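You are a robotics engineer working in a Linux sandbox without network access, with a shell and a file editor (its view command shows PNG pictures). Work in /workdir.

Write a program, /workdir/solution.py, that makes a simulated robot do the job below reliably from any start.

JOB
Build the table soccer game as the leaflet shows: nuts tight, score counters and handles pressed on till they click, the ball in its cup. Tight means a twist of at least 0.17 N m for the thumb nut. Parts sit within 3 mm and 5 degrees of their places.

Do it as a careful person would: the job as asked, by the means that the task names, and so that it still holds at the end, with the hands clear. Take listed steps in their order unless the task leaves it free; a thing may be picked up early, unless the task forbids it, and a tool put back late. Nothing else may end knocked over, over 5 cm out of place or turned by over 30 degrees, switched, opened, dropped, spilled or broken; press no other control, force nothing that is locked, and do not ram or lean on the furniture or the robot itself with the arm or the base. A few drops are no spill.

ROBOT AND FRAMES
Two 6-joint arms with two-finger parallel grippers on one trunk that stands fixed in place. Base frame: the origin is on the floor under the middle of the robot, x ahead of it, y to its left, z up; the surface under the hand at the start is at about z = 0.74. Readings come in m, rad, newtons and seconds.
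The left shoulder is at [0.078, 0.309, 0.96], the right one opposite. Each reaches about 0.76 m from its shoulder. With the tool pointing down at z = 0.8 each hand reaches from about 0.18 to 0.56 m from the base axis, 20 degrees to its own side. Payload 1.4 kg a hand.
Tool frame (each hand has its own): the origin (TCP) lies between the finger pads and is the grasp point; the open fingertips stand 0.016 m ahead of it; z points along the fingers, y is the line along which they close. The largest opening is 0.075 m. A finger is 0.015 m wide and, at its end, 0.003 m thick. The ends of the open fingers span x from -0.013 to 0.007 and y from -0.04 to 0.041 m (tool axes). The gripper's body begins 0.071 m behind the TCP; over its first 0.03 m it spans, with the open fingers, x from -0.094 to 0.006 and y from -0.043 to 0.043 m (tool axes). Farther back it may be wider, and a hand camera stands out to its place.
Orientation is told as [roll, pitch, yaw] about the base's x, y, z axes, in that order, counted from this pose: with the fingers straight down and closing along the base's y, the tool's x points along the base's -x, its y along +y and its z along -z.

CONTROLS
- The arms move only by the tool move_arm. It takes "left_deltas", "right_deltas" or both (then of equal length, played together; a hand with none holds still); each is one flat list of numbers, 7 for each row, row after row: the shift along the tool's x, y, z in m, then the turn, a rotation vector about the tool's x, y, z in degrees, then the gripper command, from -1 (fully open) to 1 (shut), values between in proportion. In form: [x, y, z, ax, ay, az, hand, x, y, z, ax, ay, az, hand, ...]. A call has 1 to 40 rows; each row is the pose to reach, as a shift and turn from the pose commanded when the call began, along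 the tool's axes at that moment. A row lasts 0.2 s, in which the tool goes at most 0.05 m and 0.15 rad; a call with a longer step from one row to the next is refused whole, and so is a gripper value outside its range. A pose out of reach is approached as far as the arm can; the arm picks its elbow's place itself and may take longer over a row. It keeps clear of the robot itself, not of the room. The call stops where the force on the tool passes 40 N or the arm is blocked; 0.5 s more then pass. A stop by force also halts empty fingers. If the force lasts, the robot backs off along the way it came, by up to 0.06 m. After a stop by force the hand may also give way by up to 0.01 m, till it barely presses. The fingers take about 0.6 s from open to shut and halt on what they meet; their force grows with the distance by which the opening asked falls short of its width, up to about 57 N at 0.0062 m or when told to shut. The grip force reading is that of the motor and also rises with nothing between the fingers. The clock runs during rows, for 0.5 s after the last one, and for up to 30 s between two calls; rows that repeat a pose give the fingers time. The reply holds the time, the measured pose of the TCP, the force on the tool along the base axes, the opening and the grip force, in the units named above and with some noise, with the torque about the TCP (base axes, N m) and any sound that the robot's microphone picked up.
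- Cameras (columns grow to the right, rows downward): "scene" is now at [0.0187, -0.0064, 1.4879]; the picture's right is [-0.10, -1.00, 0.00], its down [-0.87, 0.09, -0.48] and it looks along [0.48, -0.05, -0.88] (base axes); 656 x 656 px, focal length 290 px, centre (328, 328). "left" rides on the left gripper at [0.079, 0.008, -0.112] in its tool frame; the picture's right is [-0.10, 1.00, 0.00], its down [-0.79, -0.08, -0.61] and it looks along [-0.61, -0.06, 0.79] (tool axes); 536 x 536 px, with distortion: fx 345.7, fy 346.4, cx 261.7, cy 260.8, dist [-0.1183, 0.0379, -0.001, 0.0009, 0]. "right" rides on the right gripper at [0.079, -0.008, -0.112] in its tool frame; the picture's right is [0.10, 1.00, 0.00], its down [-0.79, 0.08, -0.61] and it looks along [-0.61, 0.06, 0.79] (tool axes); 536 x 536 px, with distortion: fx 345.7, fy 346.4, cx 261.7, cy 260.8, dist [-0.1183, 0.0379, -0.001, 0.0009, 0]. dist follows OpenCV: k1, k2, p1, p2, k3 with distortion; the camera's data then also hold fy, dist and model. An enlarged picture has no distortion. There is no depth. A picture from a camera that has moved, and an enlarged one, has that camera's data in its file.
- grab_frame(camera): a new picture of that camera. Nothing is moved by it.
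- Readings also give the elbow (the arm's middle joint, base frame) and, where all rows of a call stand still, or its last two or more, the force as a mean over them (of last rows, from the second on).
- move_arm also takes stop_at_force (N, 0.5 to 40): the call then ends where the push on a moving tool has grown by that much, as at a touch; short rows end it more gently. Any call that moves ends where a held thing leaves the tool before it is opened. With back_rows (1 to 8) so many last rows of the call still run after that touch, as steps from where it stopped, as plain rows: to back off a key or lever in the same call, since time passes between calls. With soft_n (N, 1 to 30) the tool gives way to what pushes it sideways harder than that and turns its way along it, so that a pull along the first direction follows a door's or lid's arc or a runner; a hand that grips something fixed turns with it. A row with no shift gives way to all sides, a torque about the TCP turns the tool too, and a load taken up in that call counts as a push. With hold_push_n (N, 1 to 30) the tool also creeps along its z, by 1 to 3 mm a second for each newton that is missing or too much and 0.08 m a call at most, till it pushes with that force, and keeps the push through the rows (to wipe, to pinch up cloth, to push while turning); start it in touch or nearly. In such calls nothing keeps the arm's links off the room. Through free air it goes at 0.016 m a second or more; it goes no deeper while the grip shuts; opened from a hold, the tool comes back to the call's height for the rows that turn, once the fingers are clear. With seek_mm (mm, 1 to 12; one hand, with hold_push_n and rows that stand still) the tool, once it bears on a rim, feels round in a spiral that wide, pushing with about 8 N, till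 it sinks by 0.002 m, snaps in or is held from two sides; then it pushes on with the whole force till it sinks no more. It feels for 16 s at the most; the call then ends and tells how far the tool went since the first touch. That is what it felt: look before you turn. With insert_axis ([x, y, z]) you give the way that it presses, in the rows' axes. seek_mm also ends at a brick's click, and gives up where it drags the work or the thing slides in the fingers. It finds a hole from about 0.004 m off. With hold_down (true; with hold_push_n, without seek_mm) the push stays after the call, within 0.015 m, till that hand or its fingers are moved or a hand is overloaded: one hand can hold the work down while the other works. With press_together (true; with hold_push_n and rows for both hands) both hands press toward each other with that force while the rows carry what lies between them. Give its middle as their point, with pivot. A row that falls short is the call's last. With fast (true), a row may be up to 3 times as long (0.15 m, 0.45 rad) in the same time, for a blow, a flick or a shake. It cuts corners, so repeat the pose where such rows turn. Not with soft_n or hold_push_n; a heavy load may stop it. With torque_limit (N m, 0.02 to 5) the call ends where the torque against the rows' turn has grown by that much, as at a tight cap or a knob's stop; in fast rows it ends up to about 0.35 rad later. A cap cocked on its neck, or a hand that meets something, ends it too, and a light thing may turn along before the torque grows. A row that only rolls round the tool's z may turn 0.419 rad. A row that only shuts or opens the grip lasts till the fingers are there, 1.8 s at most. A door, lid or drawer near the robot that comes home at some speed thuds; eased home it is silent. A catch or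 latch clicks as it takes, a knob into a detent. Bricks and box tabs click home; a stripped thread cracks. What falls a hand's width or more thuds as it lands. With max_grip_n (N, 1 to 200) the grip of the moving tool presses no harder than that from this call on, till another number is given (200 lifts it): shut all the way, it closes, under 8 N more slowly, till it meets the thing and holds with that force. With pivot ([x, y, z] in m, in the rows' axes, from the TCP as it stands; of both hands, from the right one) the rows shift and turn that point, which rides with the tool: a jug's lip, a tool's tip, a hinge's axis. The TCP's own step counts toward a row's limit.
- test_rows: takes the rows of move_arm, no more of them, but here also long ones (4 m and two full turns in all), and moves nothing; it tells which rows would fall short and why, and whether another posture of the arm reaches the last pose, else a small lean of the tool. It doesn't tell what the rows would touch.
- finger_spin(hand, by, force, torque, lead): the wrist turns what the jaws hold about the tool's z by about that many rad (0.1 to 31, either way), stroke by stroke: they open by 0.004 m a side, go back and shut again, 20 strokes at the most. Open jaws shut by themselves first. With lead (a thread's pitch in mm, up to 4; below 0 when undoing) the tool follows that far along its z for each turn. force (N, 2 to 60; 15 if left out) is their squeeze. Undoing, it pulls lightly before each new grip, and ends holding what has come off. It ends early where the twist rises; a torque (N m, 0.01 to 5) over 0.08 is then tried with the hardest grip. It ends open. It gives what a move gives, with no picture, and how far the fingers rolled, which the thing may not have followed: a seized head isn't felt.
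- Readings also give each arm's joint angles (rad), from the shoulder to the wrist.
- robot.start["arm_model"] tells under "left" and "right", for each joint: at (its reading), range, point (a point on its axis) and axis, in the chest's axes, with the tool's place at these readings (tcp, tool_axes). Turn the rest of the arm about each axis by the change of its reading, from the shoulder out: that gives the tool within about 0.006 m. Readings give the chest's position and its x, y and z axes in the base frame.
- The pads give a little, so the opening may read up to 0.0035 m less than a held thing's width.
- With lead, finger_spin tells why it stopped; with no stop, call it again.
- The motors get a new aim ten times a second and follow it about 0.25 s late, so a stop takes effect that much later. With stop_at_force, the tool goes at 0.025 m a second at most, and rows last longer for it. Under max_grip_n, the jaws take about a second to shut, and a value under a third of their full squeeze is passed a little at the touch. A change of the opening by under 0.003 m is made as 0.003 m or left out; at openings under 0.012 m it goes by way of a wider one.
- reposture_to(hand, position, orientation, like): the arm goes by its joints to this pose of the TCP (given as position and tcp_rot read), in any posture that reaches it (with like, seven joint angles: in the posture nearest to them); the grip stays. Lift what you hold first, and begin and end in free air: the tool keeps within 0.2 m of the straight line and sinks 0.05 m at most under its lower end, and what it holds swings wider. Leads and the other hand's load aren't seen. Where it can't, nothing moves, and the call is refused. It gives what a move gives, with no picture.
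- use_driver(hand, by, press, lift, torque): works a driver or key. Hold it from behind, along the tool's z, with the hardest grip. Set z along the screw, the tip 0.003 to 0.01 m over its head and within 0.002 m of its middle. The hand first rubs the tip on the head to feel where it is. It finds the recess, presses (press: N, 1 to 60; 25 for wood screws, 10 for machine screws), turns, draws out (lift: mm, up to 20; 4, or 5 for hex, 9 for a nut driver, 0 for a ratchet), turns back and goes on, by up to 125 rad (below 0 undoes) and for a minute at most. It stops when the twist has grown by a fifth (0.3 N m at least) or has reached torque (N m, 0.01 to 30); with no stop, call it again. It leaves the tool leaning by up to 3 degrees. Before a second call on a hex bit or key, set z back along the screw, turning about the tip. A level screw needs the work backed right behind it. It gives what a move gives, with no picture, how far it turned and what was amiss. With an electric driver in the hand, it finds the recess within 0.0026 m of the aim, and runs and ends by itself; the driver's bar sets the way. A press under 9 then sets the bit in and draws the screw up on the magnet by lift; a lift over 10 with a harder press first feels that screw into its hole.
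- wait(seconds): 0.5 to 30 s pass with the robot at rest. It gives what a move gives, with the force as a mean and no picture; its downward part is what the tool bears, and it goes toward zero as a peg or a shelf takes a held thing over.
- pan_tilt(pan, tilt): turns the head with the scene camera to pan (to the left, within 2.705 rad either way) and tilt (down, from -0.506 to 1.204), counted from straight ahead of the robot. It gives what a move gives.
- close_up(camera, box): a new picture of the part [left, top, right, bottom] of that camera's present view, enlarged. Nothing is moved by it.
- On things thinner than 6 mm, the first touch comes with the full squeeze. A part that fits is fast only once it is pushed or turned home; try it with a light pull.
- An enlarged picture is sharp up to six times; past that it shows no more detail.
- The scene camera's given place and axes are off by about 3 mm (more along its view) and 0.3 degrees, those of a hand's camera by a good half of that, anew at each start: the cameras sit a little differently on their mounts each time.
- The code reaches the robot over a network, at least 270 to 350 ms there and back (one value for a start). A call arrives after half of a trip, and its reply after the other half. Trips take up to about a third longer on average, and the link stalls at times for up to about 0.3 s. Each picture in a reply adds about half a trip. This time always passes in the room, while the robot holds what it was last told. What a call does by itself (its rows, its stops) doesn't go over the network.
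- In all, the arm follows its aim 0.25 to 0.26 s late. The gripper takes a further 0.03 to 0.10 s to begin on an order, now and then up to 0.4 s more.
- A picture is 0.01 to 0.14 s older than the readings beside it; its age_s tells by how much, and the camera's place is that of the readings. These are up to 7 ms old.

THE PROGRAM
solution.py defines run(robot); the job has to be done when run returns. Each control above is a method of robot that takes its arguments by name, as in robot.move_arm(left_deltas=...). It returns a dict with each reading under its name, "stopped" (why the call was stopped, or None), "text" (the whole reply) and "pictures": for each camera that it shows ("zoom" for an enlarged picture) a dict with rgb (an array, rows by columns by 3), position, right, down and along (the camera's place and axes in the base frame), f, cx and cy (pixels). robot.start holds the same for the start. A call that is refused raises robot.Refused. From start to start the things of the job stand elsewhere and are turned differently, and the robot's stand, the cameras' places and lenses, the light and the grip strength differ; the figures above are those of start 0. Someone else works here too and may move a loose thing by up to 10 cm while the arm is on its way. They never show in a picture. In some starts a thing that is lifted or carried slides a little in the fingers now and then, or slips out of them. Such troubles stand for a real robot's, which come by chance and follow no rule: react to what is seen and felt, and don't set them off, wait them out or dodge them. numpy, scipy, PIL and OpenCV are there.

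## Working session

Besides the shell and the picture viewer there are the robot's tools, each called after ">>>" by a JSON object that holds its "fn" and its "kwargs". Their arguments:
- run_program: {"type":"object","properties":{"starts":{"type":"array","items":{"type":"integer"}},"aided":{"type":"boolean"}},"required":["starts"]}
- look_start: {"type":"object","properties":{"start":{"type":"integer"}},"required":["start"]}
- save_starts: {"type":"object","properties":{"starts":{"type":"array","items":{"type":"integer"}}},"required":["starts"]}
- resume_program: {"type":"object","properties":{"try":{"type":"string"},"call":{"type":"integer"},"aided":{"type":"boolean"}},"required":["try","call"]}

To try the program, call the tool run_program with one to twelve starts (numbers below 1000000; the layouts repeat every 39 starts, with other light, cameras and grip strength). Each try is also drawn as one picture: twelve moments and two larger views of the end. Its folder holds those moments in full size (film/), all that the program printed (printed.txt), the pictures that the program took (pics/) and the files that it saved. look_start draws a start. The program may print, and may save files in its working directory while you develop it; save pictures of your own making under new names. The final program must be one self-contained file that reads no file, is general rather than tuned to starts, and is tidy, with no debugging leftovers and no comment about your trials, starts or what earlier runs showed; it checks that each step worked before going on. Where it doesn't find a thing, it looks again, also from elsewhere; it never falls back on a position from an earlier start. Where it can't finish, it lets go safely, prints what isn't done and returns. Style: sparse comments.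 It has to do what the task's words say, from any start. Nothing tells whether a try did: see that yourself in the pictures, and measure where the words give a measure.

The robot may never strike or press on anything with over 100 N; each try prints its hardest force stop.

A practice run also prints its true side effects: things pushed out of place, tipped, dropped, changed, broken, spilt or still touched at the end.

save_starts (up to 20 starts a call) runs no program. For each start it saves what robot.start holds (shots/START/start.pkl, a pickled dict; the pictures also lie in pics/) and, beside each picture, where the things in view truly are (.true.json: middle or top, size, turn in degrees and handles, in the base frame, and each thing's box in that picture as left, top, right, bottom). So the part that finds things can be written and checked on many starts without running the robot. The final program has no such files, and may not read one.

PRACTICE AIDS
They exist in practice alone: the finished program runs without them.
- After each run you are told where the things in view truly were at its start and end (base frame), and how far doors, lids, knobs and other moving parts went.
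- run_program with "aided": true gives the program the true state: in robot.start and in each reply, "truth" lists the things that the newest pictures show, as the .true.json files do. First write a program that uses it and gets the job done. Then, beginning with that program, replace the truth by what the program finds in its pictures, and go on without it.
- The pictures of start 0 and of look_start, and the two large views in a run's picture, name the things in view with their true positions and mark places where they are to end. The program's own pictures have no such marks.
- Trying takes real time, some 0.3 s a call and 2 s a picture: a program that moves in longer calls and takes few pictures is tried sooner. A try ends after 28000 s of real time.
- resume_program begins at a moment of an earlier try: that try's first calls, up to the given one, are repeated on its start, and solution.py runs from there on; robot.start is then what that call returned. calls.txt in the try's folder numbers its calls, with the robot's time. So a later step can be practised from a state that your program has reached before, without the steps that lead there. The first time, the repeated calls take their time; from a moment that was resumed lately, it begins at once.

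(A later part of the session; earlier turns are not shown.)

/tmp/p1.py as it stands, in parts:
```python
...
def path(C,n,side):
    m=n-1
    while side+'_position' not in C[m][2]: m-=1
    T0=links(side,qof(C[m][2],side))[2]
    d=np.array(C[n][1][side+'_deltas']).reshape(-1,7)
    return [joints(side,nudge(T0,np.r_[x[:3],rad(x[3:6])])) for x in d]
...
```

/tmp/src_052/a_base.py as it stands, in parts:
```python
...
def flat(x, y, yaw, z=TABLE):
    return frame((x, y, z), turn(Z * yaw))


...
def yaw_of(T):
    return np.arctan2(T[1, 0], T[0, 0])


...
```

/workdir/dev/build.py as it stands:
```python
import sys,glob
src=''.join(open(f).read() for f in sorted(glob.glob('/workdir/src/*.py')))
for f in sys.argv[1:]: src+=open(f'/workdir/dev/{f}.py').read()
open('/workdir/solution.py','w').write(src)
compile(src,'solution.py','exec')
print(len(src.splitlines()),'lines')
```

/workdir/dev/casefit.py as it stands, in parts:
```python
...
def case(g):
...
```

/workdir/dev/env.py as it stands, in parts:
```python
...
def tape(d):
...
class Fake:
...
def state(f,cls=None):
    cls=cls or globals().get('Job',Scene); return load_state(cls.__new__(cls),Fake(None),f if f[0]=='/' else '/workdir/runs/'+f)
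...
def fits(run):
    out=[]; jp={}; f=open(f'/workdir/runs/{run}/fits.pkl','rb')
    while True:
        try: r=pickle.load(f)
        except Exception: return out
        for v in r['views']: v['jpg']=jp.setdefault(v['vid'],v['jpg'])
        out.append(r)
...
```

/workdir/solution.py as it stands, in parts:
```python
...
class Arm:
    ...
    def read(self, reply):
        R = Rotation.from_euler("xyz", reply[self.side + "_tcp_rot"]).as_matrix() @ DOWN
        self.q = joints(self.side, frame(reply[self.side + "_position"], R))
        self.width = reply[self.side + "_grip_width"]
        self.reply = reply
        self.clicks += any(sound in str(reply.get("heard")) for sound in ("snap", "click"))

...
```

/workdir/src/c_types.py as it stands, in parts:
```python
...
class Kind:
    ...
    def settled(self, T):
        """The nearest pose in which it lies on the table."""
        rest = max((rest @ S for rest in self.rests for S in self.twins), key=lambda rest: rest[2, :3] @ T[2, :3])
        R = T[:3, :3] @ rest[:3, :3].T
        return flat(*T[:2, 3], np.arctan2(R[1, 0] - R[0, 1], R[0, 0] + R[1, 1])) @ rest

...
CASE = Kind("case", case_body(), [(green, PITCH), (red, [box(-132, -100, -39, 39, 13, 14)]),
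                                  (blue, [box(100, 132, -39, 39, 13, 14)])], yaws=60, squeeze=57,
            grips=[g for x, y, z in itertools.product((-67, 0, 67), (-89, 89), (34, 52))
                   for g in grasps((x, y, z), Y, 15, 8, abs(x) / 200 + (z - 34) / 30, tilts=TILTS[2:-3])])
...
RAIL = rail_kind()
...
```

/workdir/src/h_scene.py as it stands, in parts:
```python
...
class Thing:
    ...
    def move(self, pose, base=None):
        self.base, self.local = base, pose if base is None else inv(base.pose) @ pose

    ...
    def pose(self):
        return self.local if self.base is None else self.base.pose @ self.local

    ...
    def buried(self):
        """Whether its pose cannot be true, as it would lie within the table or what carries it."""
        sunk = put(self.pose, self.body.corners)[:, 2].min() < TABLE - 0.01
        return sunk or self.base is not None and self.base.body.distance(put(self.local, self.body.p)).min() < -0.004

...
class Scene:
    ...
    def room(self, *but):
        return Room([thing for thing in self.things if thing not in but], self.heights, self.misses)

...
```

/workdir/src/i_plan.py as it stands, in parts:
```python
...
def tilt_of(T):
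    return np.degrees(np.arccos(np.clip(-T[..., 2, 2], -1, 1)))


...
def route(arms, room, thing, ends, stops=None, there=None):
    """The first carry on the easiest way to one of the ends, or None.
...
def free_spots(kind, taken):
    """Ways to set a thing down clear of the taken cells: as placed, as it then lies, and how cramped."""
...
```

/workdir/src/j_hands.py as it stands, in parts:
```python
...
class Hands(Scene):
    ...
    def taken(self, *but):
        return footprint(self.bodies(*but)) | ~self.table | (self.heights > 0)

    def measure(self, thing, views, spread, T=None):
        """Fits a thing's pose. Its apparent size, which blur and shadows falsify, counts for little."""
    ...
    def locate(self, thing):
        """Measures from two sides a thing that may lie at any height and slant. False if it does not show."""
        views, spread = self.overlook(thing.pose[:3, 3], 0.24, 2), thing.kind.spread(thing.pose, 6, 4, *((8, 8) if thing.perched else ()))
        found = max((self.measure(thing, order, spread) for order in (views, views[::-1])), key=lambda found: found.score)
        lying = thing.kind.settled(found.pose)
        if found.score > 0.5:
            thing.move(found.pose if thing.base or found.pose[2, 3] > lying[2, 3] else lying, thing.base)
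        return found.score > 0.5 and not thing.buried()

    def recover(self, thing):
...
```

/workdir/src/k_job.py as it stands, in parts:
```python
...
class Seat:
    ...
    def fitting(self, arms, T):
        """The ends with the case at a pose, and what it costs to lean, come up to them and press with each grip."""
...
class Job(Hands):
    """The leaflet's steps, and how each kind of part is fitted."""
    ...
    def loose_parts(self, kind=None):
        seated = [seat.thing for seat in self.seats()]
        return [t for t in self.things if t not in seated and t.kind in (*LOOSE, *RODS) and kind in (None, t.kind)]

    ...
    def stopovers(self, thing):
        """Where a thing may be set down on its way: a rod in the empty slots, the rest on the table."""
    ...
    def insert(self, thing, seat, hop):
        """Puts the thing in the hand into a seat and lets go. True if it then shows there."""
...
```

```bash
cd /workdir; cat src/i_plan.py; cat /tmp/g1.py /tmp/g2.py /tmp/g4.py; cat dev/env.py
```

```text
# ---------------------------------------------------------------- choosing grips and stopovers

class Hop:
    """One carry: the hand, its pose on the thing, the openings at either end, and where the thing goes.

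    stop counts among the stopovers and is negative at the end of the way; cost is that of the whole way.
    """

    def __init__(self, arm, grasp, width, openings, pose, stop, cost):
        self.arm, self.grasp, self.width, self.openings = arm, grasp, width, openings
        self.pose, self.stop, self.cost = pose, stop, cost


def tilt_of(T):
    return np.degrees(np.arccos(np.clip(-T[..., 2, 2], -1, 1)))


def efforts(arms, kind, poses):
    """For each pose of a thing, and each arm and grip in turn: how awkward that is, or inf."""
    costs = np.full((len(poses), len(arms), len(kind.grasps)), np.inf, np.float32)
    lowest = np.array([put(G, hand_at(round(width / MM) + 6).corners) for G, width in zip(kind.grasps, kind.widths)])
    attitudes, group = np.unique(np.round(poses[:, 2], 4) + 0.0, axis=0, return_inverse=True)
    for k, up in enumerate(attitudes):
        askew = np.abs(kind.grasps[:, :3, 1] @ up[:3])
        usable = np.flatnonzero((askew < kind.slope) & ((lowest @ up[:3]).min(1) + up[3] > TABLE + 1.2 * MM))
        rows = np.flatnonzero(group.ravel() == k)
        for part in np.array_split(rows, 1 + len(rows) * len(usable) // 30000):
            W = poses[part, None] @ kind.grasps[usable]
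            for a, arm in enumerate(arms):
                slack = arm.slack(W)
                cost = kind.costs[usable] + 40 * askew[usable] ** 2 + (tilt_of(W) / 35) ** 2 + 1.2 * np.exp(-np.maximum(slack, 0) / 0.07)
                reached, spare = slack > 0.035, np.zeros(slack.shape)
                openings = np.broadcast_to(np.minimum(kind.widths[usable] + 0.016, OPEN), slack.shape)[reached]
                spare[reached] = np.minimum(*(arm.spacing(frame(Z * rise) @ W[reached], openings) for rise in (0, 0.03)))
                costs[part[:, None], a, usable] = np.where(spare > 0.002, cost + 10 * np.exp(-np.abs(spare) / 0.005), np.inf)
    return costs.reshape(len(poses), -1)


def widest(room, W, width):
    """The opening with which the hand fits round a thing here, and what the lack of space and earlier misses cost."""
    misses = room.missed(W)
    for margin, cost in ((16, 0), (10, 0.4), (6, 1)) * (misses < 3):
        opening = min(round(width / MM) + margin, 75)
        clear = room.around(hand_at(opening), W)
        if clear > 1.5 * MM and room.over(hand_at(opening), W) > 1.5 * MM:
            return opening * MM, cost + 0.5 * (clear < 4 * MM) + 1.2 * misses
    return None, np.inf


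def route(arms, room, thing, ends, stops=None, there=None):
    """The first carry on the easiest way to one of the ends, or None.

    ends: poses and their costs. stops: poses to set it down in on the way, those it then lies in, and their costs.
    Costs are given for each pose, or for each pose and grip. there: the room at the ends, if it differs.
    """
    kind, count = thing.kind, len(ends[0])
    stops = stops or (np.zeros((0, 4, 4)), np.zeros((0, 4, 4)), np.zeros(0))
    start = thing.pose if thing.perched else kind.settled(thing.pose)
    if not thing.base and kind is not CASE and room.over(kind.body, start) < min(room.around(kind.body, start) - 2 * MM, MM):
        return None
    places = np.r_[[start], stops[1]], np.r_[ends[0], stops[0]]
    take, give = costs = [efforts(arms, kind, poses) for poses in places]
    give.T[:, :count] += np.transpose(ends[1])
    give.T[:, count:] += np.transpose(stops[2])
    finals, openings = places[1][:count, None] @ kind.grasps, {}
    for _ in range(1000):
        value = np.r_[np.zeros(count), np.full(len(stops[2]), np.inf)].astype(np.float32)
        for _ in range(5 if len(stops[2]) else 1):
            onward = give + value[:, None]
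            total = take + onward.min(0) + 2
            value[count:] = total[1:].min(1)
        if np.isinf(total[0].min()):
            return None
        chain, at = [], 0
        while not chain or at > 0:
            grip = total[at].argmin()
            to = onward[:, grip].argmin()
            chain += [(0, at, grip), (1, to, grip)]
            at = to - count + 1
        worse = 0
        for key in chain:
            if key not in openings:
                side, node, grip = key
                g = grip % len(kind.grasps)
                W = places[side][node] @ kind.grasps[g]
                opening, extra = widest(side and there or room, W, kind.widths[g])
                alike = np.argwhere(np.abs(finals - W).max((2, 3)) < 1e-6) if side and node < count else [(node, g)]
                for (n, g), a in itertools.product(alike, range(len(arms))):
                    openings[side, n, a * len(kind.grasps) + g] = opening
                    costs[side][n, a * len(kind.grasps) + g] += extra
                worse += extra
        if not worse:
            _, to, grip = chain[1]
            a, g = divmod(grip, len(kind.grasps))
            log("route", kind.name, len(chain) // 2, "hops", round(float(total[0].min()), 1), arms[a].side, len(openings), "checks", places[1][to][:2, 3] * 1000,
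                "tilts", tilt_of(start @ kind.grasps[g]).round(), tilt_of(places[1][to] @ kind.grasps[g]).round())
            return Hop(arms[a], kind.grasps[g], kind.widths[g], [openings[key] for key in chain[:2]], places[1][to], to - count, total[0].min())


def free_spots(kind, taken):
    """Ways to set a thing down clear of the taken cells: as placed, as it then lies, and how cramped."""
    space, rng = distance_from(taken), np.random.default_rng(0)
    P = GROUND[48:190:6, 70:440:6].reshape(-1, 3)
    P = P[space[cells(P)] > 0.015]
    outline = kind.body.p[::max(len(kind.body.p) // 60, 1)]
    placed = np.array([flat(0, 0, rad(yaw), 0) @ poise for yaw in range(0, 360, 15) for poise in kind.poises])
    lying = np.array([shifted(kind.settled(T), -Z * TABLE) for T in placed])
    way, at = rng.integers(len(placed), size=20000), rng.integers(len(P), size=20000)
    clear = space[cells(np.array([put(T, outline) for T in lying])[way] + P[at, None])].min(1)
    best = np.argsort(-np.minimum(clear, 0.04) - 0.025 * rng.random(len(clear)))[:250000 // len(kind.grasps)]
    best = best[clear[best] > 0.012]
    placed, lying = placed[way[best]], lying[way[best]]
    placed[:, :3, 3] += P[at[best]]
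    lying[:, :3, 3] += P[at[best]]
    return placed, lying, np.maximum(0.04 - clear[best], 0) * 40 + 3 * norm(placed[:, 2, :3] - lying[:, 2, :3], axis=1)


def touching(point, way, attitudes):
    """The poses, with these attitudes, in which the tip of the shut fingers meets a face that looks against the way."""
    corners = box(-12, 2, -3, 3, 16, 16)[0] * MM @ np.transpose(attitudes, (0, 2, 1))
    depths = corners @ way
    deepest = depths.max(1, keepdims=True)
    weights = np.exp((depths - deepest) / 0.002)
    contact = np.sum(corners * weights[..., None], 1) / weights.sum(1, keepdims=True)
    poses = np.tile(np.eye(4), (len(attitudes), 1, 1))
    poses[:, :3, :3], poses[:, :3, 3] = attitudes, point - contact - way * (deepest - contact @ way[:, None])
    return poses


def leaning(toward, swings, tilts):
    """Attitudes of the tool that point down and toward a level direction, at every roll."""
    return [turn(Z * swing) @ turn(np.cross(toward, Z) * tilt) @ turn(Z * roll) @ DOWN
            for tilt in rad(tilts) for swing in rad(swings) for roll in rad(range(0, 360, 15))]


def underside(poses, body):
    return (poses[..., 2, :3] @ body.corners.T).min(-1) + poses[..., 2, 3] - TABLE


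def poke(arm, room, point, way):
    """The pose in which shut fingers can push hardest on a face that looks against the way, and how hard."""
    hand = hand_at(0)
    if abs(way[2]) > 0.5:
        attitudes = leaning(X, range(0, 360, 60), (1, 8, 15))
    else:
        attitudes = leaning(way, (-25, -12, 0, 12, 25), (42, 50, 58, 66, 75))
    poses = touching(point, way, attitudes)
    poses = poses[arm.handy(poses, 0.08) & (underside(poses, hand) > 0.02)]
    for force, T in sorted(((arm.strength(T, way), T) for T in poses), key=lambda offer: -offer[0] - 5 * (offer[1][:3, 2] @ way)):
        back = shifted(T, -0.02 * way)
        if arm.slack(back) > 0.05 and min(room.around(hand, shifted(T, -0.004 * way)), room.around(hand, back)) > 0.0025:
            return T, force
    return None, 0.0


def stroke(arms, room, centre):
    """The arm that can turn a nut farthest clockwise in one grip, and its poses about the nut's middle."""
    best = 1, None, None
    for arm, tilt in itertools.product(arms, (0, -7, 7, -14, 14, 21, 28, 33)):
        grasp = grasps((0, 0, 0), Y, 24.6, 1.5, tilts=[tilt])[0][0]
        poses = np.array([frame(R=turn(-Z * a)) @ grasp for a in rad(range(0, 360, 6))])
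        W = frame(centre) @ poses
        fine = arm.handy(W, 0.06) & arm.handy(frame(Z * 0.015) @ W, 0.02)
        if rad(6 * fine.sum() - 2 * abs(tilt)) > best[0]:
            fine[fine] = [room.around(hand_at(42), T) > 0.002 for T in W[fine]]
            order = np.roll(np.arange(len(fine)), -fine.argmin())
            for run in np.split(order, np.flatnonzero(~fine[order])):
                best = max(best, (rad(6 * len(run) - 2 * abs(tilt)), arm, poses[run[1:]]), key=lambda offer: offer[0])
    return best[1:]


def tow(arms, room, thing, fixed, taken):
    """A way to drag a thing under shut fingers to where it is easier to grip: the arm, its pose and the shift.

    The thing keeps off the fixed cells, and if it can off the taken ones. A handle would roll out from under
    the fingers, so across its length it is pushed from behind.
    """
    kind, T, hand = thing.kind, thing.kind.settled(thing.pose), hand_at(0)
    shifts = np.array([turn(Z * a)[:, 0] * far for a in rad(range(0, 360, 12)) for far in np.arange(0.03, 0.22, 0.02)])
    ends = np.array([shifted(T, d) for d in shifts])
    swept = cells(put(T, kind.body.p[::max(len(kind.body.p) // 80, 1)]) + np.linspace(0.15, 1, 12)[:, None, None, None] * shifts[:, None])
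    clear = distance_from(taken)[swept].min(2)
    beyond = np.maximum(REACH[cells(ends[:, :3, 3])] - 0.52, 0)
    costs = np.minimum(efforts(arms, kind, ends).min(1), 5 if REACH[cells(T[:3, 3])] > 0.5 else 100) + 15 * beyond + 6 * norm(shifts, axis=1)
    costs += 50 * np.maximum(0.03 * min(1 + thing.doubts, 3) - clear[-1], 0) + 6 * np.mean(clear < 0.004, 0) + 5 * fixed[swept].sum(2).max(0)
    long, corners = T[:3, kind.body.high.argmax()] * kind.body.high.max() * [1, 1, 0], put(T, kind.body.corners)
    along = unit(shifts) @ unit(long)
    across = (unit(shifts) - np.outer(along, unit(long))) * (kind is HANDLE)
    costs += 8 * np.abs(along) * norm(across, axis=1) + sum(2 * (norm((ends - M)[:, :2, 3], axis=1) < 0.025) for M in room.misses)
    middle = corners[corners[:, 2] > corners[:, 2].max() - 0.0005].mean(0)
    offers = []
    for arm, share in itertools.product(arms, (0, -0.4, 0.4, -0.8, 0.8) if norm(long) > 0.025 else (0,)):
        point = middle + long * share
        toward = -X if point[0] < 0.22 else unit((point - BASE[arm.side]) * [1, 1, 0])
        poses = touching(point + 0.002 * toward, -Z, leaning(toward, (-30, -15, 0, 15, 30), range(15, 68, 6)))
        poses = poses[underside(poses, hand) > middle[2] - TABLE - 0.003]
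        for W in poses[arm.handy(poses, 0.03, 0) & arm.handy(frame((0.018, 0, 0.03)) @ poses, -1, 0)]:
            offers.append((1.5 * abs(share) + tilt_of(W) / 40 + 0.03 / arm.slack(W) + room.missed(W), arm, W))
    offers = (offer for offer in sorted(offers, key=lambda offer: offer[0]) if room.around(hand, offer[2]) > 0.004 < room.over(hand, offer[2]))
    best = 50, None
    for extra, arm, W in itertools.islice(offers, 60):
        for i in np.argsort(costs)[:40]:
            start = shifted(W, -0.011 * across[i])
            end = shifted(start, shifts[i])
            if costs[i] + extra < best[0] and arm.handy(start, 0.02, 0) and arm.handy(end, 0.05, 0) and all(
                    room.around(hand, shifted(start, shifts[i] * t)) > 0.003 for t in (1, 0.75, 0.5, 0.25, 0)) and room.over(hand, end) > 0.003:
                best = costs[i] + extra, (arm, start, shifts[i])
    return best[1]

import sys; sys.path.insert(0,'/workdir/dev')
from env import *
np.set_printoptions(precision=2,suppress=True,linewidth=200)
def last(run,kind,n): return [r for r in fits(run) if r['kind']==kind and r['n']<=n][-1]['pose']
cases=[('052_start121','state0372','red attack rod',413,'',1,1),('052_start121','state0744','blue attack rod',835,'case',2,0),('052_start122','state0459','red attack rod',526,'',1,1),
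       ('052_start123','state0816','red defense rod',852,'case',1,0),('052_start129','state0305','red score counter',348,'case',5,0)]
for run,st,kind,n,base,step,i in cases:
    S=state(f'{run}/{st}.pkl'); S.case.move(last(run,'case',n+(2 if 'counter' in kind else 0)))
    th=[t for t in S.things if t.kind.name==kind][0]; th.move(last(run,kind,n),S.case if base else None)
    seat=[s for st in Job(Fake(tape("/workdir/runs/"+run)[0][2])).steps for s in st if s.kind is th.kind][0]
    print(run,kind,th.pose[:3,3]*1000,'up',th.pose[2,:3],'case',S.case.pose[:2,3]*1000,np.degrees(yaw_of(S.case.pose)))
    c=efforts(S.arms,th.kind,th.pose[None])[0]; room=S.room(th); ok=np.flatnonzero(np.isfinite(c))
    free=[g for g in ok if widest(room,th.pose@th.kind.grasps[g%len(th.kind.grasps)],th.kind.widths[g%len(th.kind.grasps)])[0]]
    print('  grips',len(c),'reachable',len(ok),'free',len(free))
    t=time.time(); slots,stops=S.stopovers(th); hop=route(S.arms,room,th,seat.fitting(S.arms,CASE.settled(S.case.pose)),stops); print('  hop',hop and (hop.arm.side,hop.stop,round(float(hop.cost),1),hop.grasp[:3,3]*1000,hop.width),round(time.time()-t,1))
    if not free:
        for g in ok:
            G=th.kind.grasps[g%len(th.kind.grasps)]; w=th.kind.widths[g%len(th.kind.grasps)]; W=th.pose@G; h=hand_at(round(w/MM)+6)
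            print('    ',g,G[:3,3]*1000,round(w*1000),tilt_of(W).round(),round(room.around(h,W)*1000,1),round(room.over(h,W)*1000,1),[(t.kind.name,round(Room([t],S.heights*0,[]).around(h,W)*1000,1)) for t in S.things if t is not th and Room([t],S.heights*0,[]).around(h,W)<0.0015])
import sys; sys.path.insert(0,'/workdir/dev')
from env import *
np.set_printoptions(precision=2,suppress=True,linewidth=200)
def last(run,kind,n): return [r for r in fits(run) if r['kind']==kind and r['n']<=n][-1]
def scene(run,st,kind,n,near):
    S=state(f'{run}/{st}.pkl'); r=[r for r in fits(run) if r['n']<=n][-1]
    known=r['others']+[(r['kind'],r['pose'])]
    S.things=[Thing(KINDS[k],T) for k,T in known]; S.case=[t for t in S.things if t.kind is CASE][0]; S.rack=[t for t in S.things if t.kind is RACK][0]
    c=[t for t in S.things if t.kind.name==kind]; S.things.remove(min(c,key=lambda t:norm(t.pose[:2,3]-near)))
    return S
if __name__=='__main__':
    S=scene('052_start121','state1102','side rail',1130,[0.45,-0.25])
    V=views_of(S,'052_start121',1134,1160); print(len(V))
    ch=Chart(V,S.bodies())
    for sc,T in ch.spot(RAIL,None,0.2,6): print(round(float(sc),2),T[:3,3]*1000,np.degrees(yaw_of(T)),[ (round(f.score,2),round(o,2)) for f,o in [ch.examine(RAIL,T,False)]])
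    L=ch.layer(brown,0.015); mont([up(np.dstack([L]*3)*255,2)[100:600,600:1100],np.uint8(V[0].image),np.uint8(np.dstack([brown(V[0].image)*ch.free[0]]*3)*255)],3,500)
import sys; sys.path.insert(0,'/tmp')
from g2 import *
def show(run,st,kind,n,near,a,b,la,lb):
    S=scene(run,st,kind,n,near); K=KINDS[kind]
    V=views_of(S,run,a,b); L=views_of(S,run,la,lb); t=time.time()
    bases=[(None,(0.0,0.01)),(S.case,(0.015,0.025,0.06,0.07))]
    O=[o for base,fl in bases for o in S.candidates(Chart(V,S.bodies(),base),K,4 if base else 12,norm(CELLS-near,axis=2)>0.09,floors=fl)]
    print(run,len(V),'views',round(time.time()-t,1))
    S.overlook=lambda *a,**k:L
    globals()['log']=lambda *a:None
    for w,th in sorted(O,key=lambda o:-o[0])[:7]:
        print('  ',round(w,2),th.pose[:3,3]*1000,'up',th.pose[2,:3],'z axis',th.pose[:3,2],th.perched)
        S.things.append(th); print('        ->',S.locate(th),th.pose[:3,3]*1000,th.pose[2,:3]); S.things.remove(th)
show('052_start122','state0091','goal',192,[0.34,-0.38],199,205,217,219)
show('052_start122','state0091','goal',192,[0.34,-0.38],199,215,217,219)
show('052_start126','state0061' if os.path.exists('runs/052_start126/state0061.pkl') else sorted(glob.glob('runs/052_start126/state*'))[0].split('/')[-1][:-4],'goal',79,[0.44,-0.13],84,91,93,95)
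import sys,glob,json,pickle,os,time
sys.path.insert(0,'/workdir/dev')
from PIL import Image
from mont import mont
for _f in sorted(glob.glob('/workdir/src/*.py'))+['/workdir/dev/rec.py','/workdir/dev/ck.py']: exec(compile(open(_f).read(),_f,'exec'))
def tape(d):
    out=[]
    for g in sorted(glob.glob(d+'/tape*.pkl')):
        f=open(g,'rb')
        while True:
            try: out.append(pickle.load(f))
            except Exception: break
    for c,p in out[0][2]['pictures'].items():
        if os.path.exists(f'{d}/pics/000_{c}.png'): p['rgb']=np.array(Image.open(f'{d}/pics/000_{c}.png').convert('RGB'))
    pics=iter(sorted((p for p in glob.glob(d+'/pics/*_zoom.png')),key=lambda p:int(os.path.basename(p).split('_')[0])))
    for name,k,r in out:
        if name=='close_up' and isinstance(r,dict): r['pictures']['zoom']['file']=next(pics,None)
    return out
def rgb(p): return dict(p,rgb=np.array(Image.open(p['file']).convert('RGB')))
class End(BaseException): pass
class Replay:
    replay=True
    class Refused(Exception): pass
    def __init__(s,d,stop=None): s.T=tape(d); s.start=s.T[0][2]; s.i=0; s.stop=stop; s.warned=False
    def __getattr__(s,name):
        def call(**k):
            s.i+=1
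            if s.i>=len(s.T) or s.i==s.stop: raise End()
            n,k0,r=s.T[s.i]
            if n!=name: print('DIVERGED at',s.i,n,name); raise End()
            if isinstance(r,str): raise s.Refused(r)
            if n=='close_up': r=dict(r,pictures={'zoom':rgb(r['pictures']['zoom'])})
            return r
        return call
def draw(view,items,k=1):
    im=cv2.resize(view.image,None,fx=k,fy=k,interpolation=cv2.INTER_CUBIC)
    for n,(B,T) in enumerate(items):
        i,_=B.seen(put(inv(T),view.pose[:3,3])); i=i[put(inv(view.pose)@T,B.p[i])[:,2]>0.02]
        a=(view.pixels(put(T,B.p[i]-B.dir[i]*B.length[i,None]*.3))+.5)*k-.5; b=(view.pixels(put(T,B.p[i]+B.dir[i]*B.length[i,None]*.3))+.5)*k-.5
        for p,q in zip(a,b):
            if np.abs(np.r_[p,q]).max()<5000: cv2.line(im,tuple((p*16).astype(int)),tuple((q*16).astype(int)),[(0,255,255),(255,0,255),(255,255,0)][n%3],1,cv2.LINE_AA,4)
    return im
class Fake:
    replay=True
    class Refused(Exception): pass
    def __init__(s,start): s.start=start
def state(f,cls=None):
    cls=cls or globals().get('Job',Scene); return load_state(cls.__new__(cls),Fake(None),f if f[0]=='/' else '/workdir/runs/'+f)
def up(m,k=1.2): return cv2.resize(np.ascontiguousarray(np.uint8(np.clip(m,0,255))[::-1,::-1]),None,fx=k,fy=k)
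def topview(S,k=1.2):
    im=np.zeros(GRID+(3,)); im[S.table]=(90,80,60); im[...,0]+=S.heights*650
    for t in S.things: im[footprint([(t.body,t.pose)])]={CASE:(0,120,0),RACK:(120,90,0),GOAL:(255,255,255),RAIL:(200,0,200),NUT:(0,255,255),HANDLE:(0,0,0),BALL:(255,200,0),RING:(150,150,150)}.get(t.kind,(255,60,60) if 'red' in t.kind.name else (60,60,255))
    return up(im,k)
KINDS={k.name:k for k in (*LOOSE,*RODS,CASE,RACK)}
def fits(run):
    out=[]; jp={}; f=open(f'/workdir/runs/{run}/fits.pkl','rb')
    while True:
        try: r=pickle.load(f)
        except Exception: return out
        for v in r['views']: v['jpg']=jp.setdefault(v['vid'],v['jpg'])
        out.append(r)
def mkview(d):
    v=View.__new__(View); v.image=np.ascontiguousarray(cv2.imdecode(d['jpg'],1)[...,::-1]); v.pose,v.f,v.centre=d['pose'],d['f'],d['centre']; v.size=np.array(v.image.shape[1::-1])
    v.screens=[(hand_at(round(d['width']/MM),False),inv(v.pose)@d['tool'],2*MM)]; return v
def views_of(S,run,a,b):
    """Views of the close-ups among calls a..b, with the arms of a saved state."""
    n=0; out=[]
    for name,k,r in tape('/workdir/runs/'+run)[1:]:
        if isinstance(r,str): continue
        n+=1
        if n>b: break
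        if name!='close_up':
            for arm in S.arms:
                if arm.side+'_position' in r: arm.read(r)
        elif n>=a:
            arm=S.left if k['camera']=='left' else S.right; pic=rgb(r['pictures']['zoom'])
            arm.q=joints(arm.side,camera_pose(pic)@inv(arm.mount)); arm.snap=lambda p,pic=pic:pic
            out.append(S.look(arm)); del arm.snap
    return out
```

```bash
cd /workdir; export OMP_NUM_THREADS=1; python3 - <<'E'
import sys; sys.path.insert(0,'/tmp'); from ed import *
sub('j_hands','''        found = max((self.measure(thing, order, spread) for order in (views, views[::-1])), key=lambda found: found.score)
        lying = thing.kind.settled(found.pose)
        if found.score > 0.5:
            thing.move(found.pose if thing.base or found.pose[2, 3] > lying[2, 3] else lying, thing.base)
        return found.score > 0.5 and not thing.buried()
''','''        worse, found = sorted((self.measure(thing, order, spread) for order in (views, views[::-1])), key=lambda found: found.score)
        lying, shows = thing.kind.settled(found.pose), found.score > 0.5 and (worse.score > 0.4 or worse.shown < 0.2)
        if shows:
            thing.move(found.pose if thing.base or found.pose[2, 3] > lying[2, 3] else lying, thing.base)
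        return shows and not thing.buried()
''')
E
python3 /tmp/g4.py 2>&1 | tail -60
cat > /tmp/g5.py <<'E'
import sys; sys.path.insert(0,'/tmp')
from g2 import *
for run,n in (('052_start121',1060),('052_start128',278),('052_start130',269)):
    sts=sorted(glob.glob(f'/workdir/runs/{run}/state*.pkl')); st=[s for s in sts if int(s[-8:-4])<=n][-1]
    F=[r for r in fits(run) if r['kind']=='side rail' and n-25<=r['n']<=n+40]
    print(run,st)
    for r in F: print('   ',r['n'],r['pose'][:3,3]*1000,r['pose'][2,:3])
E
python3 /tmp/g5.py | cut -c1-150 | head -150
```

```text
052_start122 3 views 4.0
   0.27 [ 336.27 -384.26  767.67] up [-0.02  0.2  -0.98] z axis [ 0.17  0.1  -0.98] True
  fit goal [-0.6   0.31  5.19  0.87 -5.92 -0.97] 0.61 = 0.37 1 86
  fit goal [-0.46  0.2   5.17  0.86 -5.92 -0.96] 0.61 = 0.37 1 86
        -> True [ 337.6  -383.98  762.65] [-0.13  0.18 -0.97]
   0.23 [ 336.35 -384.2   767.84] up [-0.94 -0.2   0.27] z axis [-0.63  0.73  0.27] True
  fit goal [-2.32  0.09 -2.37  0.27 12.67  2.04] 0.27 = 0.35 0.2 112
  fit goal [-2.43  0.07 -2.33  0.27 12.68  2.04] 0.26 = 0.35 0.2 112
        -> False [ 336.35 -384.2   767.84] [-0.94 -0.2   0.27]
   0.09 [ 336.48 -381.99  760.  ] up [0. 0. 1.] z axis [0. 0. 1.] False
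  fit goal [-0.52  2.73  1.74 -0.33  0.03 -2.84] 0.47 = 0.28 0.79 58
  fit goal [-1.75  1.84  1.82 -0.25  0.09 -2.67] 0.22 = 0.28 0.18 58
        -> False [ 336.48 -381.99  760.  ] [0. 0. 1.]
052_start122 8 views 4.9
   0.43 [ 335.54 -382.03  765.55] up [ 0.08 -0.19  0.98] z axis [-0.09 -0.18  0.98] True
  fit goal [ 0.24  0.47  3.43  0.04  1.49 -0.76] 0.78 = 0.49 1.24 114
  fit goal [ 0.15  0.4   3.45  0.04  1.49 -0.76] 0.85 = 0.49 1.47 114
        -> True [ 334.81 -382.78  768.87] [ 0.06 -0.18  0.98]
   0.22 [ 336.34 -384.    767.12] up [-0.02  0.2  -0.98] z axis [ 0.17  0.1  -0.98] True
  fit goal [-0.76  0.21  4.67  0.79 -5.9  -0.84] 0.61 = 0.37 1 86
  fit goal [-0.63  0.11  4.66  0.79 -5.9  -0.83] 0.61 = 0.37 1 86
        -> True [ 337.61 -383.97  762.58] [-0.13  0.18 -0.97]
   0.2 [ 333.48 -380.36  768.59] up [-0.98  0.18  0.03] z axis [ 0.6  -0.8   0.03] True
  fit goal [ -0.18  -0.26   3.    -0.59 -12.61  -0.19] 0.14 = 0.26 0.07 78
  fit goal [ -0.29  -0.28   2.96  -0.59 -12.61  -0.2 ] 0.12 = 0.26 0.06 78
        -> False [ 333.48 -380.36  768.59] [-0.98  0.18  0.03]
   0.19 [ 336.34 -384.05  766.81] up [-0.95 -0.2   0.25] z axis [-0.63  0.73  0.25] True
  fit goal [-3.25 -0.02 -2.27  0.27 12.04  1.9 ] 0.27 = 0.35 0.2 112
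  fit goal [-3.39 -0.05 -2.24  0.27 12.05  1.88] 0.26 = 0.35 0.2 112
        -> False [ 336.34 -384.05  766.81] [-0.95 -0.2   0.25]
   0.09 [ 333.18 -385.47  760.  ] up [0. 0. 1.] z axis [0. 0. 1.] False
  fit goal [-0.07  1.45  2.73  0.86  0.24 -2.26] 0.54 = 0.37 0.79 82
  fit goal [ 2.02  3.13  3.14  0.87  0.23 -2.38] 0.44 = 0.36 0.54 81
        -> True [ 334.27 -384.51  762.73] [-0.    0.01  1.  ]
052_start126 3 views 6.5
   0.46 [ 439.66 -130.66  765.91] up [-1.    0.01 -0.01] z axis [ 0.13 -0.99 -0.01] True
  fit goal [-2.41 -2.07  2.43  0.01  0.37 -0.87] 0.76 = 0.67 0.85 177
  fit goal [-2.31 -2.02  2.29  0.01  0.37 -0.87] 1.01 = 0.67 1.52 178
        -> True [ 437.93 -133.21  768.19] [-1.   -0.01 -0.01]
   0.41 [ 439.69 -132.38  767.18] up [ 1.   -0.04 -0.01] z axis [ 0.13 -0.99 -0.01] True
  fit goal [ 5.81  2.23  2.87  0.21 -0.64 -2.87] 0.25 = 0.64 0.1 135
  fit goal [ 5.74  2.14  2.63  0.21 -0.64 -2.87] 0.99 = 0.64 1.52 135
        -> False [ 439.69 -132.38  767.18] [ 1.   -0.04 -0.01]
   0.39 [ 438.68 -132.9   768.4 ] up [ 1.   -0.01 -0.  ] z axis [ 0.13 -0.99 -0.  ] True
  fit goal [ 4.6   1.34  2.5   0.03 -0.79 -1.44] 0.25 = 0.64 0.1 135
  fit goal [ 4.54  1.26  2.31  0.03 -0.79 -1.44] 0.99 = 0.64 1.52 135
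        -> False [ 438.68 -132.9   768.4 ] [ 1.   -0.01 -0.  ]
   0.3 [ 439.14 -132.85  767.39] up [-1.   -0.01  0.09] z axis [-0.17  0.98  0.09] True
  fit goal [-5.8   1.93 -1.9   2.49  5.72  2.01] 0.69 = 0.53 0.89 146
  fit goal [-5.73  1.83 -1.69  2.5   5.72  2.01] 0.37 = 0.53 0.26 146
        -> False [ 439.14 -132.85  767.39] [-1.   -0.01  0.09]
   0.29 [ 437.36 -138.96  772.89] up [ 1.    0.02 -0.02] z axis [-0.16  0.99 -0.02] True
  fit goal [-0.1   0.9   4.23 -1.4   5.76  1.32] 0.24 = 0.63 0.09 147
  fit goal [ 0.09  0.86  4.13 -1.4   5.76  1.32] 0.22 = 0.64 0.08 147
        -> False [ 437.36 -138.96  772.89] [ 1.    0.02 -0.02]
   0.29 [ 438.23 -138.3   770.58] up [ 1.    0.01 -0.  ] z axis [-0.15  0.99 -0.  ] True
  fit goal [ 1.92 -0.06  3.68 -0.89  4.8   0.53] 0.24 = 0.63 0.09 147
  fit goal [ 2.11 -0.06  3.66 -0.89  4.8   0.53] 0.22 = 0.63 0.07 147
        -> False [ 438.23 -138.3   770.58] [ 1.    0.01 -0.  ]
052_start121 /workdir/runs/052_start121/state1030.pkl
    1038 [ 417.58 -433.36  746.51] [0. 0. 1.]
    1065 [385.76 280.73 745.55] [-0. -0.  1.]
    1069 [386.73 282.12 745.32] [-0. -0.  1.]
    1071 [386.52 282.8  745.32] [-0.  0.  1.]
    1077 [409.63 -22.03 840.71] [-0.02 -0.    1.  ]
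    1080 [411.59 -20.   832.21] [ 0. -0.  1.]
    1083 [413.37 -17.01 830.41] [ 0.   -0.01  1.  ]
    1086 [416.37 -20.43 825.47] [0.01 0.01 1.  ]
    1089 [412.44 -19.63 826.89] [-0.02 -0.    1.  ]
    1092 [413.95 -18.22 819.3 ] [0.01 0.   1.  ]
    1098 [413.15 -20.01 805.02] [ 0. -0.  1.]
    1098 [413.3  -19.81 805.34] [ 0.   -0.01  1.  ]
052_start128 /workdir/runs/052_start128/state0181.pkl
    254 [ 517.38 -283.9   748.39] [-0.06 -0.03  1.  ]
    258 [ 517.5  -280.93  748.48] [-0.06 -0.03  1.  ]
    278 [ 508.27 -268.09  748.8 ] [-0.  1.  0.]
    283 [405.25 288.62 745.04] [0.01 0.   1.  ]
    287 [405.65 290.76 745.05] [-0. -0.  1.]
    292 [231.32 184.42 765.03] [-0.01 -0.01  1.  ]
    299 [229.4  183.39 744.7 ] [-0.  0.  1.]
    303 [229.04 183.89 745.43] [-0. -0.  1.]
    309 [ 488.57 -211.42  838.19] [0.01 0.01 1.  ]
    312 [ 489.02 -210.29  831.4 ] [-0.01 -0.    1.  ]
    315 [ 490.04 -207.93  830.68] [-0.  0.  1.]
    318 [ 489.81 -207.28  820.89] [-0.01 -0.    1.  ]
052_start130 /workdir/runs/052_start130/state0208.pkl
    245 [ 535.76 -382.35  746.21] [0. 0. 1.]
    274 [715.   274.69 744.87] [ 0.   -0.01  1.  ]
    278 [712.39 278.13 744.46] [ 0.01 -0.01  1.  ]
    278 [712.24 278.15 744.48] [ 0.01 -0.01  1.  ]
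    283 [392.96 225.11 764.35] [0. 0. 1.]
    283 [398.68 228.31 763.96] [0.   0.01 1.  ]
    290 [403.36 225.05 746.01] [-0.  0.  1.]
    294 [404.62 227.06 746.72] [0.01 0.   1.  ]
    294 [404.71 227.18 746.62] [0.01 0.   1.  ]
    301 [ 429.12 -233.5   832.14] [-0.04  0.    1.  ]
    301 [ 432.57 -232.35  830.24] [-0.05  0.01  1.  ]
    308 [ 519.88 -391.4   767.48] [0.02 0.01 1.  ]
    308 [ 516.06 -392.75  769.01] [0.04 0.01 1.  ]
```

```bash
cd /workdir; export OMP_NUM_THREADS=1; cat > /tmp/g6.py <<'E'
import sys; sys.path.insert(0,'/tmp')
from g2 import *
rng=np.random.default_rng(0)
for run,st in (('052_start128','state0181'),('052_start130','state0208'),('052_start121','state1030')):
    S=state(f'{run}/{st}.pkl')
    th=[t for t in S.loose_parts(RAIL)][0]
    seat=[s for st in Job(Fake(tape("/workdir/runs/"+run)[0][2])).steps for s in st if s.kind is RAIL][0]
    placed,lying,costs=free_spots(RAIL,S.taken(th))
    for i in rng.integers(len(lying),size=5):
        T=lying[i]; T=flat(T[0,3],T[1,3],yaw_of(T))@RAIL.rests[1]
        th.move(T); t=time.time()
        globals()['log']=lambda *a:None
        hop=route(S.arms,S.room(th),th,seat.fitting(S.arms,CASE.settled(S.case.pose)),S.stopovers(th)[1])
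        print(run,T[:3,3]*1000,round(np.degrees(yaw_of(T))),'hop',hop and (hop.arm.side,hop.stop,round(float(hop.cost),1),hop.width,hop.pose[2],tilt_of(T@hop.grasp).round(),tilt_of(hop.pose@hop.grasp).round()),round(time.time()-t,1))
E
python3 /tmp/g6.py; cat dev/dry.py
```

```text
route side rail 2 hops 31.7 left 10 checks [460. 285.] tilts 7.0 48.0
052_start128 [445. 210. 749.] 135 hop ('left', np.int64(105), 31.7, np.float64(0.012), array([0.  , 0.67, 0.74, 0.75]), np.float64(7.0), np.float64(48.0)) 0.4
route side rail 2 hops 32.6 left 42 checks [460. 285.] tilts 0.0 48.0
052_start128 [265. 375. 749.] 90 hop ('left', np.int64(105), 32.6, np.float64(0.012), array([0.  , 0.67, 0.74, 0.75]), np.float64(0.0), np.float64(48.0)) 0.4
route side rail 2 hops 32.2 left 42 checks [385. 225.] tilts 7.0 48.0
052_start128 [490. 180. 749.] 0 hop ('left', np.int64(273), 32.2, np.float64(0.012), array([0.  , 0.67, 0.74, 0.75]), np.float64(7.0), np.float64(48.0)) 0.4
route side rail 2 hops 31.8 left 16 checks [460. 285.] tilts 0.0 48.0
052_start128 [250. 390. 749.] 90 hop ('left', np.int64(105), 31.8, np.float64(0.012), array([0.  , 0.67, 0.74, 0.75]), np.float64(0.0), np.float64(48.0)) 0.4
route side rail 2 hops 32.1 left 42 checks [385. 225.] tilts 0.0 48.0
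052_start128 [475. 270. 749.] 0 hop ('left', np.int64(273), 32.1, np.float64(0.012), array([0.  , 0.67, 0.74, 0.75]), np.float64(0.0), np.float64(48.0)) 0.4
route side rail 2 hops 32.1 right 10 checks [ 520. -435.] tilts 25.0 53.0
052_start130 [ 535. -420.  749.] 180 hop ('right', np.int64(93), 32.1, np.float64(0.012), array([0.  , 0.67, 0.74, 0.75]), np.float64(25.0), np.float64(53.0)) 0.4
route side rail 2 hops 31.4 right 14 checks [ 520. -420.] tilts 7.0 48.0
052_start130 [ 550. -405.  749.] 0 hop ('right', np.int64(353), 31.4, np.float64(0.012), array([0.  , 0.67, 0.74, 0.75]), np.float64(7.0), np.float64(48.0)) 0.4
route side rail 2 hops 31.2 right 14 checks [ 520. -420.] tilts 7.0 48.0
052_start130 [ 520. -465.  749.] 0 hop ('right', np.int64(353), 31.2, np.float64(0.012), array([0.  , 0.67, 0.74, 0.75]), np.float64(7.0), np.float64(48.0)) 0.4
route side rail 2 hops 32.1 right 10 checks [ 520. -435.] tilts 25.0 53.0
052_start130 [ 550. -375.  749.] -135 hop ('right', np.int64(93), 32.1, np.float64(0.012), array([0.  , 0.67, 0.74, 0.75]), np.float64(25.0), np.float64(53.0)) 0.4
route side rail 2 hops 31.9 right 22 checks [ 520. -465.] tilts 25.0 53.0
052_start130 [ 550. -465.  749.] 15 hop ('right', np.int64(15), 31.9, np.float64(0.012), array([0.  , 0.67, 0.74, 0.75]), np.float64(25.0), np.float64(53.0)) 0.4
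route side rail 2 hops 31.0 right 10 checks [ 415. -435.] tilts 0.0 48.0
052_start121 [ 415. -390.  749.] 15 hop ('right', np.int64(95), 31.0, np.float64(0.012), array([0.  , 0.67, 0.74, 0.75]), np.float64(0.0), np.float64(48.0)) 0.5
route side rail 2 hops 31.1 right 10 checks [ 415. -450.] tilts 7.0 48.0
052_start121 [ 505. -405.  749.] 180 hop ('right', np.int64(283), 31.1, np.float64(0.012), array([0.  , 0.67, 0.74, 0.75]), np.float64(7.0), np.float64(48.0)) 0.4
route side rail 2 hops 31.0 right 10 checks [ 535. -330.] tilts 0.0 48.0
052_start121 [ 445. -405.  749.] -165 hop ('right', np.int64(515), 31.0, np.float64(0.012), array([0.  , 0.67, 0.74, 0.75]), np.float64(0.0), np.float64(48.0)) 0.4
route side rail 2 hops 31.1 right 10 checks [ 415. -435.] tilts 0.0 48.0
052_start121 [ 490. -450.  749.] 15 hop ('right', np.int64(95), 31.1, np.float64(0.012), array([0.  , 0.67, 0.74, 0.75]), np.float64(0.0), np.float64(48.0)) 0.4
route side rail 2 hops 31.0 right 10 checks [ 535. -330.] tilts 0.0 48.0
052_start121 [ 460. -420.  749.] -135 hop ('right', np.int64(515), 31.0, np.float64(0.012), array([0.  , 0.67, 0.74, 0.75]), np.float64(0.0), np.float64(48.0)) 0.4
# dry.py layouts... : the planner alone, on true layouts filled up at random
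from env import *
import env, re
LAY=pickle.load(open('/workdir/dev/layouts.pkl','rb')); OUT=[]
def log(*a): OUT.append(' '.join(str(x) for x in a))
env.log=log
def layout(s,seed=0):
    rng=np.random.default_rng(s+100*seed); start=pickle.load(open(f'/workdir/shots/{s}/start.pkl','rb'))
    S=Dry(Fake(start)); rods={}
    for arm in S.arms: arm.errors=USUAL+PRIOR*rng.normal(size=ERRORS)*.8
    for t in LAY[s]:
        n,(x,y,z),yaw=t['name'],t['centre'],rad(t['yaw']); long=yaw+np.pi/2*(t['size'][1]>t['size'][0])
        if 'case' in n: S.case=Thing(CASE,flat(x,y,wrap(2*long)/2+np.pi*(s in (15,26) or seed%2)))
        elif n.endswith(' rod'): rods[n]=np.array([x,y])
        else:
            k={'goal':GOAL,'side rail':RAIL,'small ball':BALL,'rod handle':HANDLE,'thumb nut':NUT}[n]
            S.things.append(Thing(k,flat(x,y,(long+np.pi/2*(k is GOAL) if k is not HANDLE else yaw)+np.pi*rng.integers(2))@k.rests[0]))
    P=np.array([rods[k.name] for k in RODS]); d=P[3]-P[0]; R=flat(*P.mean(0),np.arctan2(d[1],d[0])); R=R@frame(-Y*.014)
    S.rack=Thing(RACK,R); S.things+=[S.case,S.rack]+[Thing(k,R@frame(np.array([x,0,45])*MM),S.rack) for k,x in zip(RODS,RACKED)]
    edge=min(S.case.pose[0,3]-rng.uniform(.205,.25),min(put(t.pose,t.body.corners)[:,0].min() for t in S.things)+.01); S.edge=edge
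    S.table=(CELLS[...,0]>edge)&(CELLS[...,1]>-.6); S.heights=np.float32((CELLS[...,0]>.74)|((CELLS[...,1]>R[1,3]+.16)&(CELLS[...,0]>.28)))*.15
    for k,n in sorted(LOOSE.items(),key=lambda i:i[0] is not RING):
        tries=0
        while sum(t.kind is k for t in S.things)<n:
            tries+=1; T=flat(*(S.case.pose[:2,3]+rng.uniform([-.03,-.19-tries/3000],[.045+tries/3000,-.135]) if k is RING else rng.uniform([.26,-.45],[.68,.33])),rng.uniform(0,6.3))@k.rests[0]
            if distance_from(S.taken())[cells(put(T,k.body.p))].min()>.022 and REACH[cells(T[:3,3])]<.66: S.things.append(Thing(k,T))
    S.count=dict(carry=0,haul=0,tow=0); S.notes=[]
    return S
class Dry(Job):
    def survey(s): pass
    def face(s,t): t.faced=True
    def take(s,t,hop):
        hop.arm.q=hop.arm.reading_for(t.pose@hop.grasp); t.move(t.pose,hop.arm); t.doubts=0; s.count['carry']+=t is not s.case; return True
    def lay(s,t,pose,o): t.move(t.kind.settled(pose))
    def let_go(s,arm,o): pass
    def find_case(s): pass
    def regroup(s): pass
    def haul(s,arm,poses,f):
        ring=[t for t in s.things if t.kind is RING][0]; d=1
        for T in poses: arm.q=arm.reading_for(T); d=min(d,CASE.body.distance(put(inv(s.case.pose),[ring.pose[:3,3]+Z*.003]))[0]-.0165)
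        s.count['haul']+=1; s.notes.append('HAUL(%d,%d,%d)'%(*s.case.pose[:2,3]*1000,np.degrees(yaw_of(s.case.pose)))+' RING%d'%(d*1000)*int(d<.008)); return True
    def fetch(s,t):
        fixed = footprint([(u.body, u.pose) for u in s.things if u.kind in (CASE, RACK, RING)]) | (distance_from(s.table) > 0.02)
        plan=tow(s.arms,s.room(t),t,fixed,s.taken(t))
        if plan: s.misses.append(plan[1]); t.move(shifted(t.pose,plan[2])); t.doubts+=1; s.count['tow']+=1; s.notes.append('tow:'+t.kind.name[:9])
        return plan is not None
    def insert(s,t,seat,hop):
        W=hop.pose@hop.grasp; B=shifted(W,-s.case.pose[:3,:3]@seat.way*(seat.standoff+.002))
        if hop.arm.slack(B)<0 or hop.arm.spacing(B,hop.width)<.005: s.notes.append('HIGH!%s%.2f'%(seat.name[:4],hop.arm.slack(B)))
        if seat.kind is BALL: s.notes.append('ball rise %d tilt %d open %d'%((hop.pose-s.case.pose@seat.local)[2,3]*1000+.5,tilt_of(W),hop.openings[1]*1000))
        if seat.kind in COUNTERS: s.notes.append('C%d/%d'%(hop.arm.strength(W,-Z),tilt_of(W)))
        t.move(s.case.pose@seat.local,s.case); return True
    def screw(s,seat):
        home=shifted(seat.local,-Z*.006); arm,p=stroke(s.arms,s.room(seat.thing),put(s.case.pose,home[:3,3]))
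        if arm is None: raise Trouble('no stroke')
        s.notes.append('N%d'%(len(p)*6)); seat.thing.move(s.case.pose@home,s.case)
    def clamp(s,seat):
        rod,x,outward=seat.rod.thing,seat.local[0,3],-seat.way[1]; rod.move(s.case.pose@shifted(seat.rod.local,seat.way*.012),s.case); f=[]
        for point,way in [((x,-0.098*outward,0.0645),-seat.way),(put(seat.thing.local,Y*0.031),seat.way)]:
            way=s.case.pose[:3,:3]@way; T,force=poke(s.left if way[1]<0 else s.right,s.room(),put(s.case.pose,point),way)
            if T is None: raise Trouble('no poke %s'%way.round())
            f.append(force)
        s.notes.append('H%d/%d'%tuple(f))
    def centre(s,seat):
        h,rod=seat.thing,seat.rod.thing; h.move(rod.pose@frame(Y*.1575),rod)
        if not route(s.arms,s.room(h),h,(shifted(h.pose,-rod.local[1,3]*s.case.pose[:3,1])[None],[0])): s.notes.append('NOCENTRE')
        rod.move(s.case.pose@seat.rod.local,s.case)
env.checkpoint=lambda *a: None
if __name__=='__main__':
    for a in sys.argv[1:]:
        s,seed=(list(map(int,a.split(':')))+[0])[:2]; S=layout(s,seed); t0=time.time(); OUT.clear(); im=topview(S); said=[]
        env.print=lambda *a: said.append(a[0])
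        try: S.build(); r='ok'
        except Trouble as e: r='FAILED '+str(e)
        print(a,r,'e%d %.0fs'%(S.edge*1000,time.time()-t0),S.count,*S.notes,*sorted(set(said)),flush=True)
        open(f'/tmp/dry{s}_{seed}.txt','w').write('\n'.join(OUT)); cv2.imwrite(f'/tmp/dry{s}_{seed}.png',np.vstack([im,topview(S)])[...,::-1])
```

```bash
cd /workdir/dev; export OMP_NUM_THREADS=1; (timeout 500 python3 dry.py 1 3 7 > /tmp/dry_a.txt 2>&1 &) ; timeout 500 python3 dry.py 12 15 20 > /tmp/dry_b.txt 2>&1; sleep 20; cat /tmp/dry_a.txt /tmp/dry_b.txt | cut -c1-600
```

```text
1 ok e277 43s {'carry': 35, 'haul': 7, 'tow': 1} tow:red score HAUL(444,-10,41) HAUL(434,-120,12) N240 N246 HAUL(434,-20,-41) N240 HAUL(439,20,41) N240 C36/0 C21/14 HAUL(424,-39,0) H35/39 H40/40 H40/40 HAUL(419,-40,-2) H27/31 HAUL(459,-30,11) ball rise 0 tilt 0 open 38
3 ok e302 43s {'carry': 39, 'haul': 8, 'tow': 3} tow:blue scor HAUL(454,-10,41) tow:goal HAUL(449,-140,6) N240 N240 HAUL(499,-60,-38) N216 HAUL(464,-40,41) tow:thumb nut N234 C40/0 HAUL(459,80,41) C20/14 HAUL(444,-39,0) H32/36 H40/40 H39/40 HAUL(439,-40,-2) H24/29 HAUL(459,-30,12) ball rise 0 tilt 0 open 38
7 ok e229 61s {'carry': 34, 'haul': 5, 'tow': 2} HAUL(384,-160,2) HAUL(384,-170,14) N246 N228 N210 HAUL(414,-60,0) N240 C35/0 HAUL(369,-60,0) C21/0 H40/40 H40/40 H35/34 tow:handle tow:handle H33/40 HAUL(459,-30,11) ball rise 0 tilt 0 open 38
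12 ok e276 40s {'carry': 33, 'haul': 5, 'tow': 0} HAUL(439,-10,41) HAUL(434,-109,42) N240 N246 N234 HAUL(439,-60,-38) N240 C32/0 C20/14 HAUL(414,-40,0) H29/30 H40/40 H40/40 H32/40 HAUL(459,-30,11) ball rise 0 tilt 0 open 38
15 ok e264 49s {'carry': 35, 'haul': 7, 'tow': 1} HAUL(409,-170,176) HAUL(424,-150,-168) N246 N240 HAUL(424,-150,159) N234 HAUL(429,-90,-138) N234 tow:blue scor C40/0 HAUL(434,-100,138) C25/7 HAUL(404,-40,179) H31/32 H40/40 H34/40 H39/40 HAUL(399,-190,179) ball rise 8 tilt 25 open 32
20 ok e187 62s {'carry': 32, 'haul': 4, 'tow': 3} HAUL(364,-190,17) N240 N228 N252 HAUL(414,-70,0) tow:thumb nut N240 C33/0 tow:handle HAUL(364,-50,0) tow:blue scor C22/14 H40/40 H40/40 H34/34 H34/40 HAUL(459,-30,11) ball rise 0 tilt 0 open 38
```

```bash
cd /workdir; rm -rf /tmp/src_053; cp -r src /tmp/src_053; cat > dev/_cfg.py <<'E'
CAP, STEP_CAP, GO_ON = 3100, 1000, True
PLANS = {s: ((0, 1, 2, 3), {'goal': 3, 'rod': 4, 'rail': 4}, 0.6, True) for s in range(131, 138)}
PLANS.update({s: ((1, 3, 4, 5, 6, 7), {'rail': 3, 'nut': 1, 'counter': 3, 'handle': 2, 'ball': 1}, 0.7, True) for s in range(138, 141)})
E
python3 dev/build.py rec ck _cfg x8; python3 -c "import ast;ast.parse(open('solution.py').read())"; df -h /workdir | tail -1; du -sh runs; ls runs | tail -15
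```

```text
2783 lines
/dev/vda        252G   22G   61G  26% /
20G	runs
049_start80
049_start83
049_start96
050_start83
051_start83
052_start121
052_start122
052_start123
052_start124
052_start125
052_start126
052_start127
052_start128
052_start129
052_start130
```

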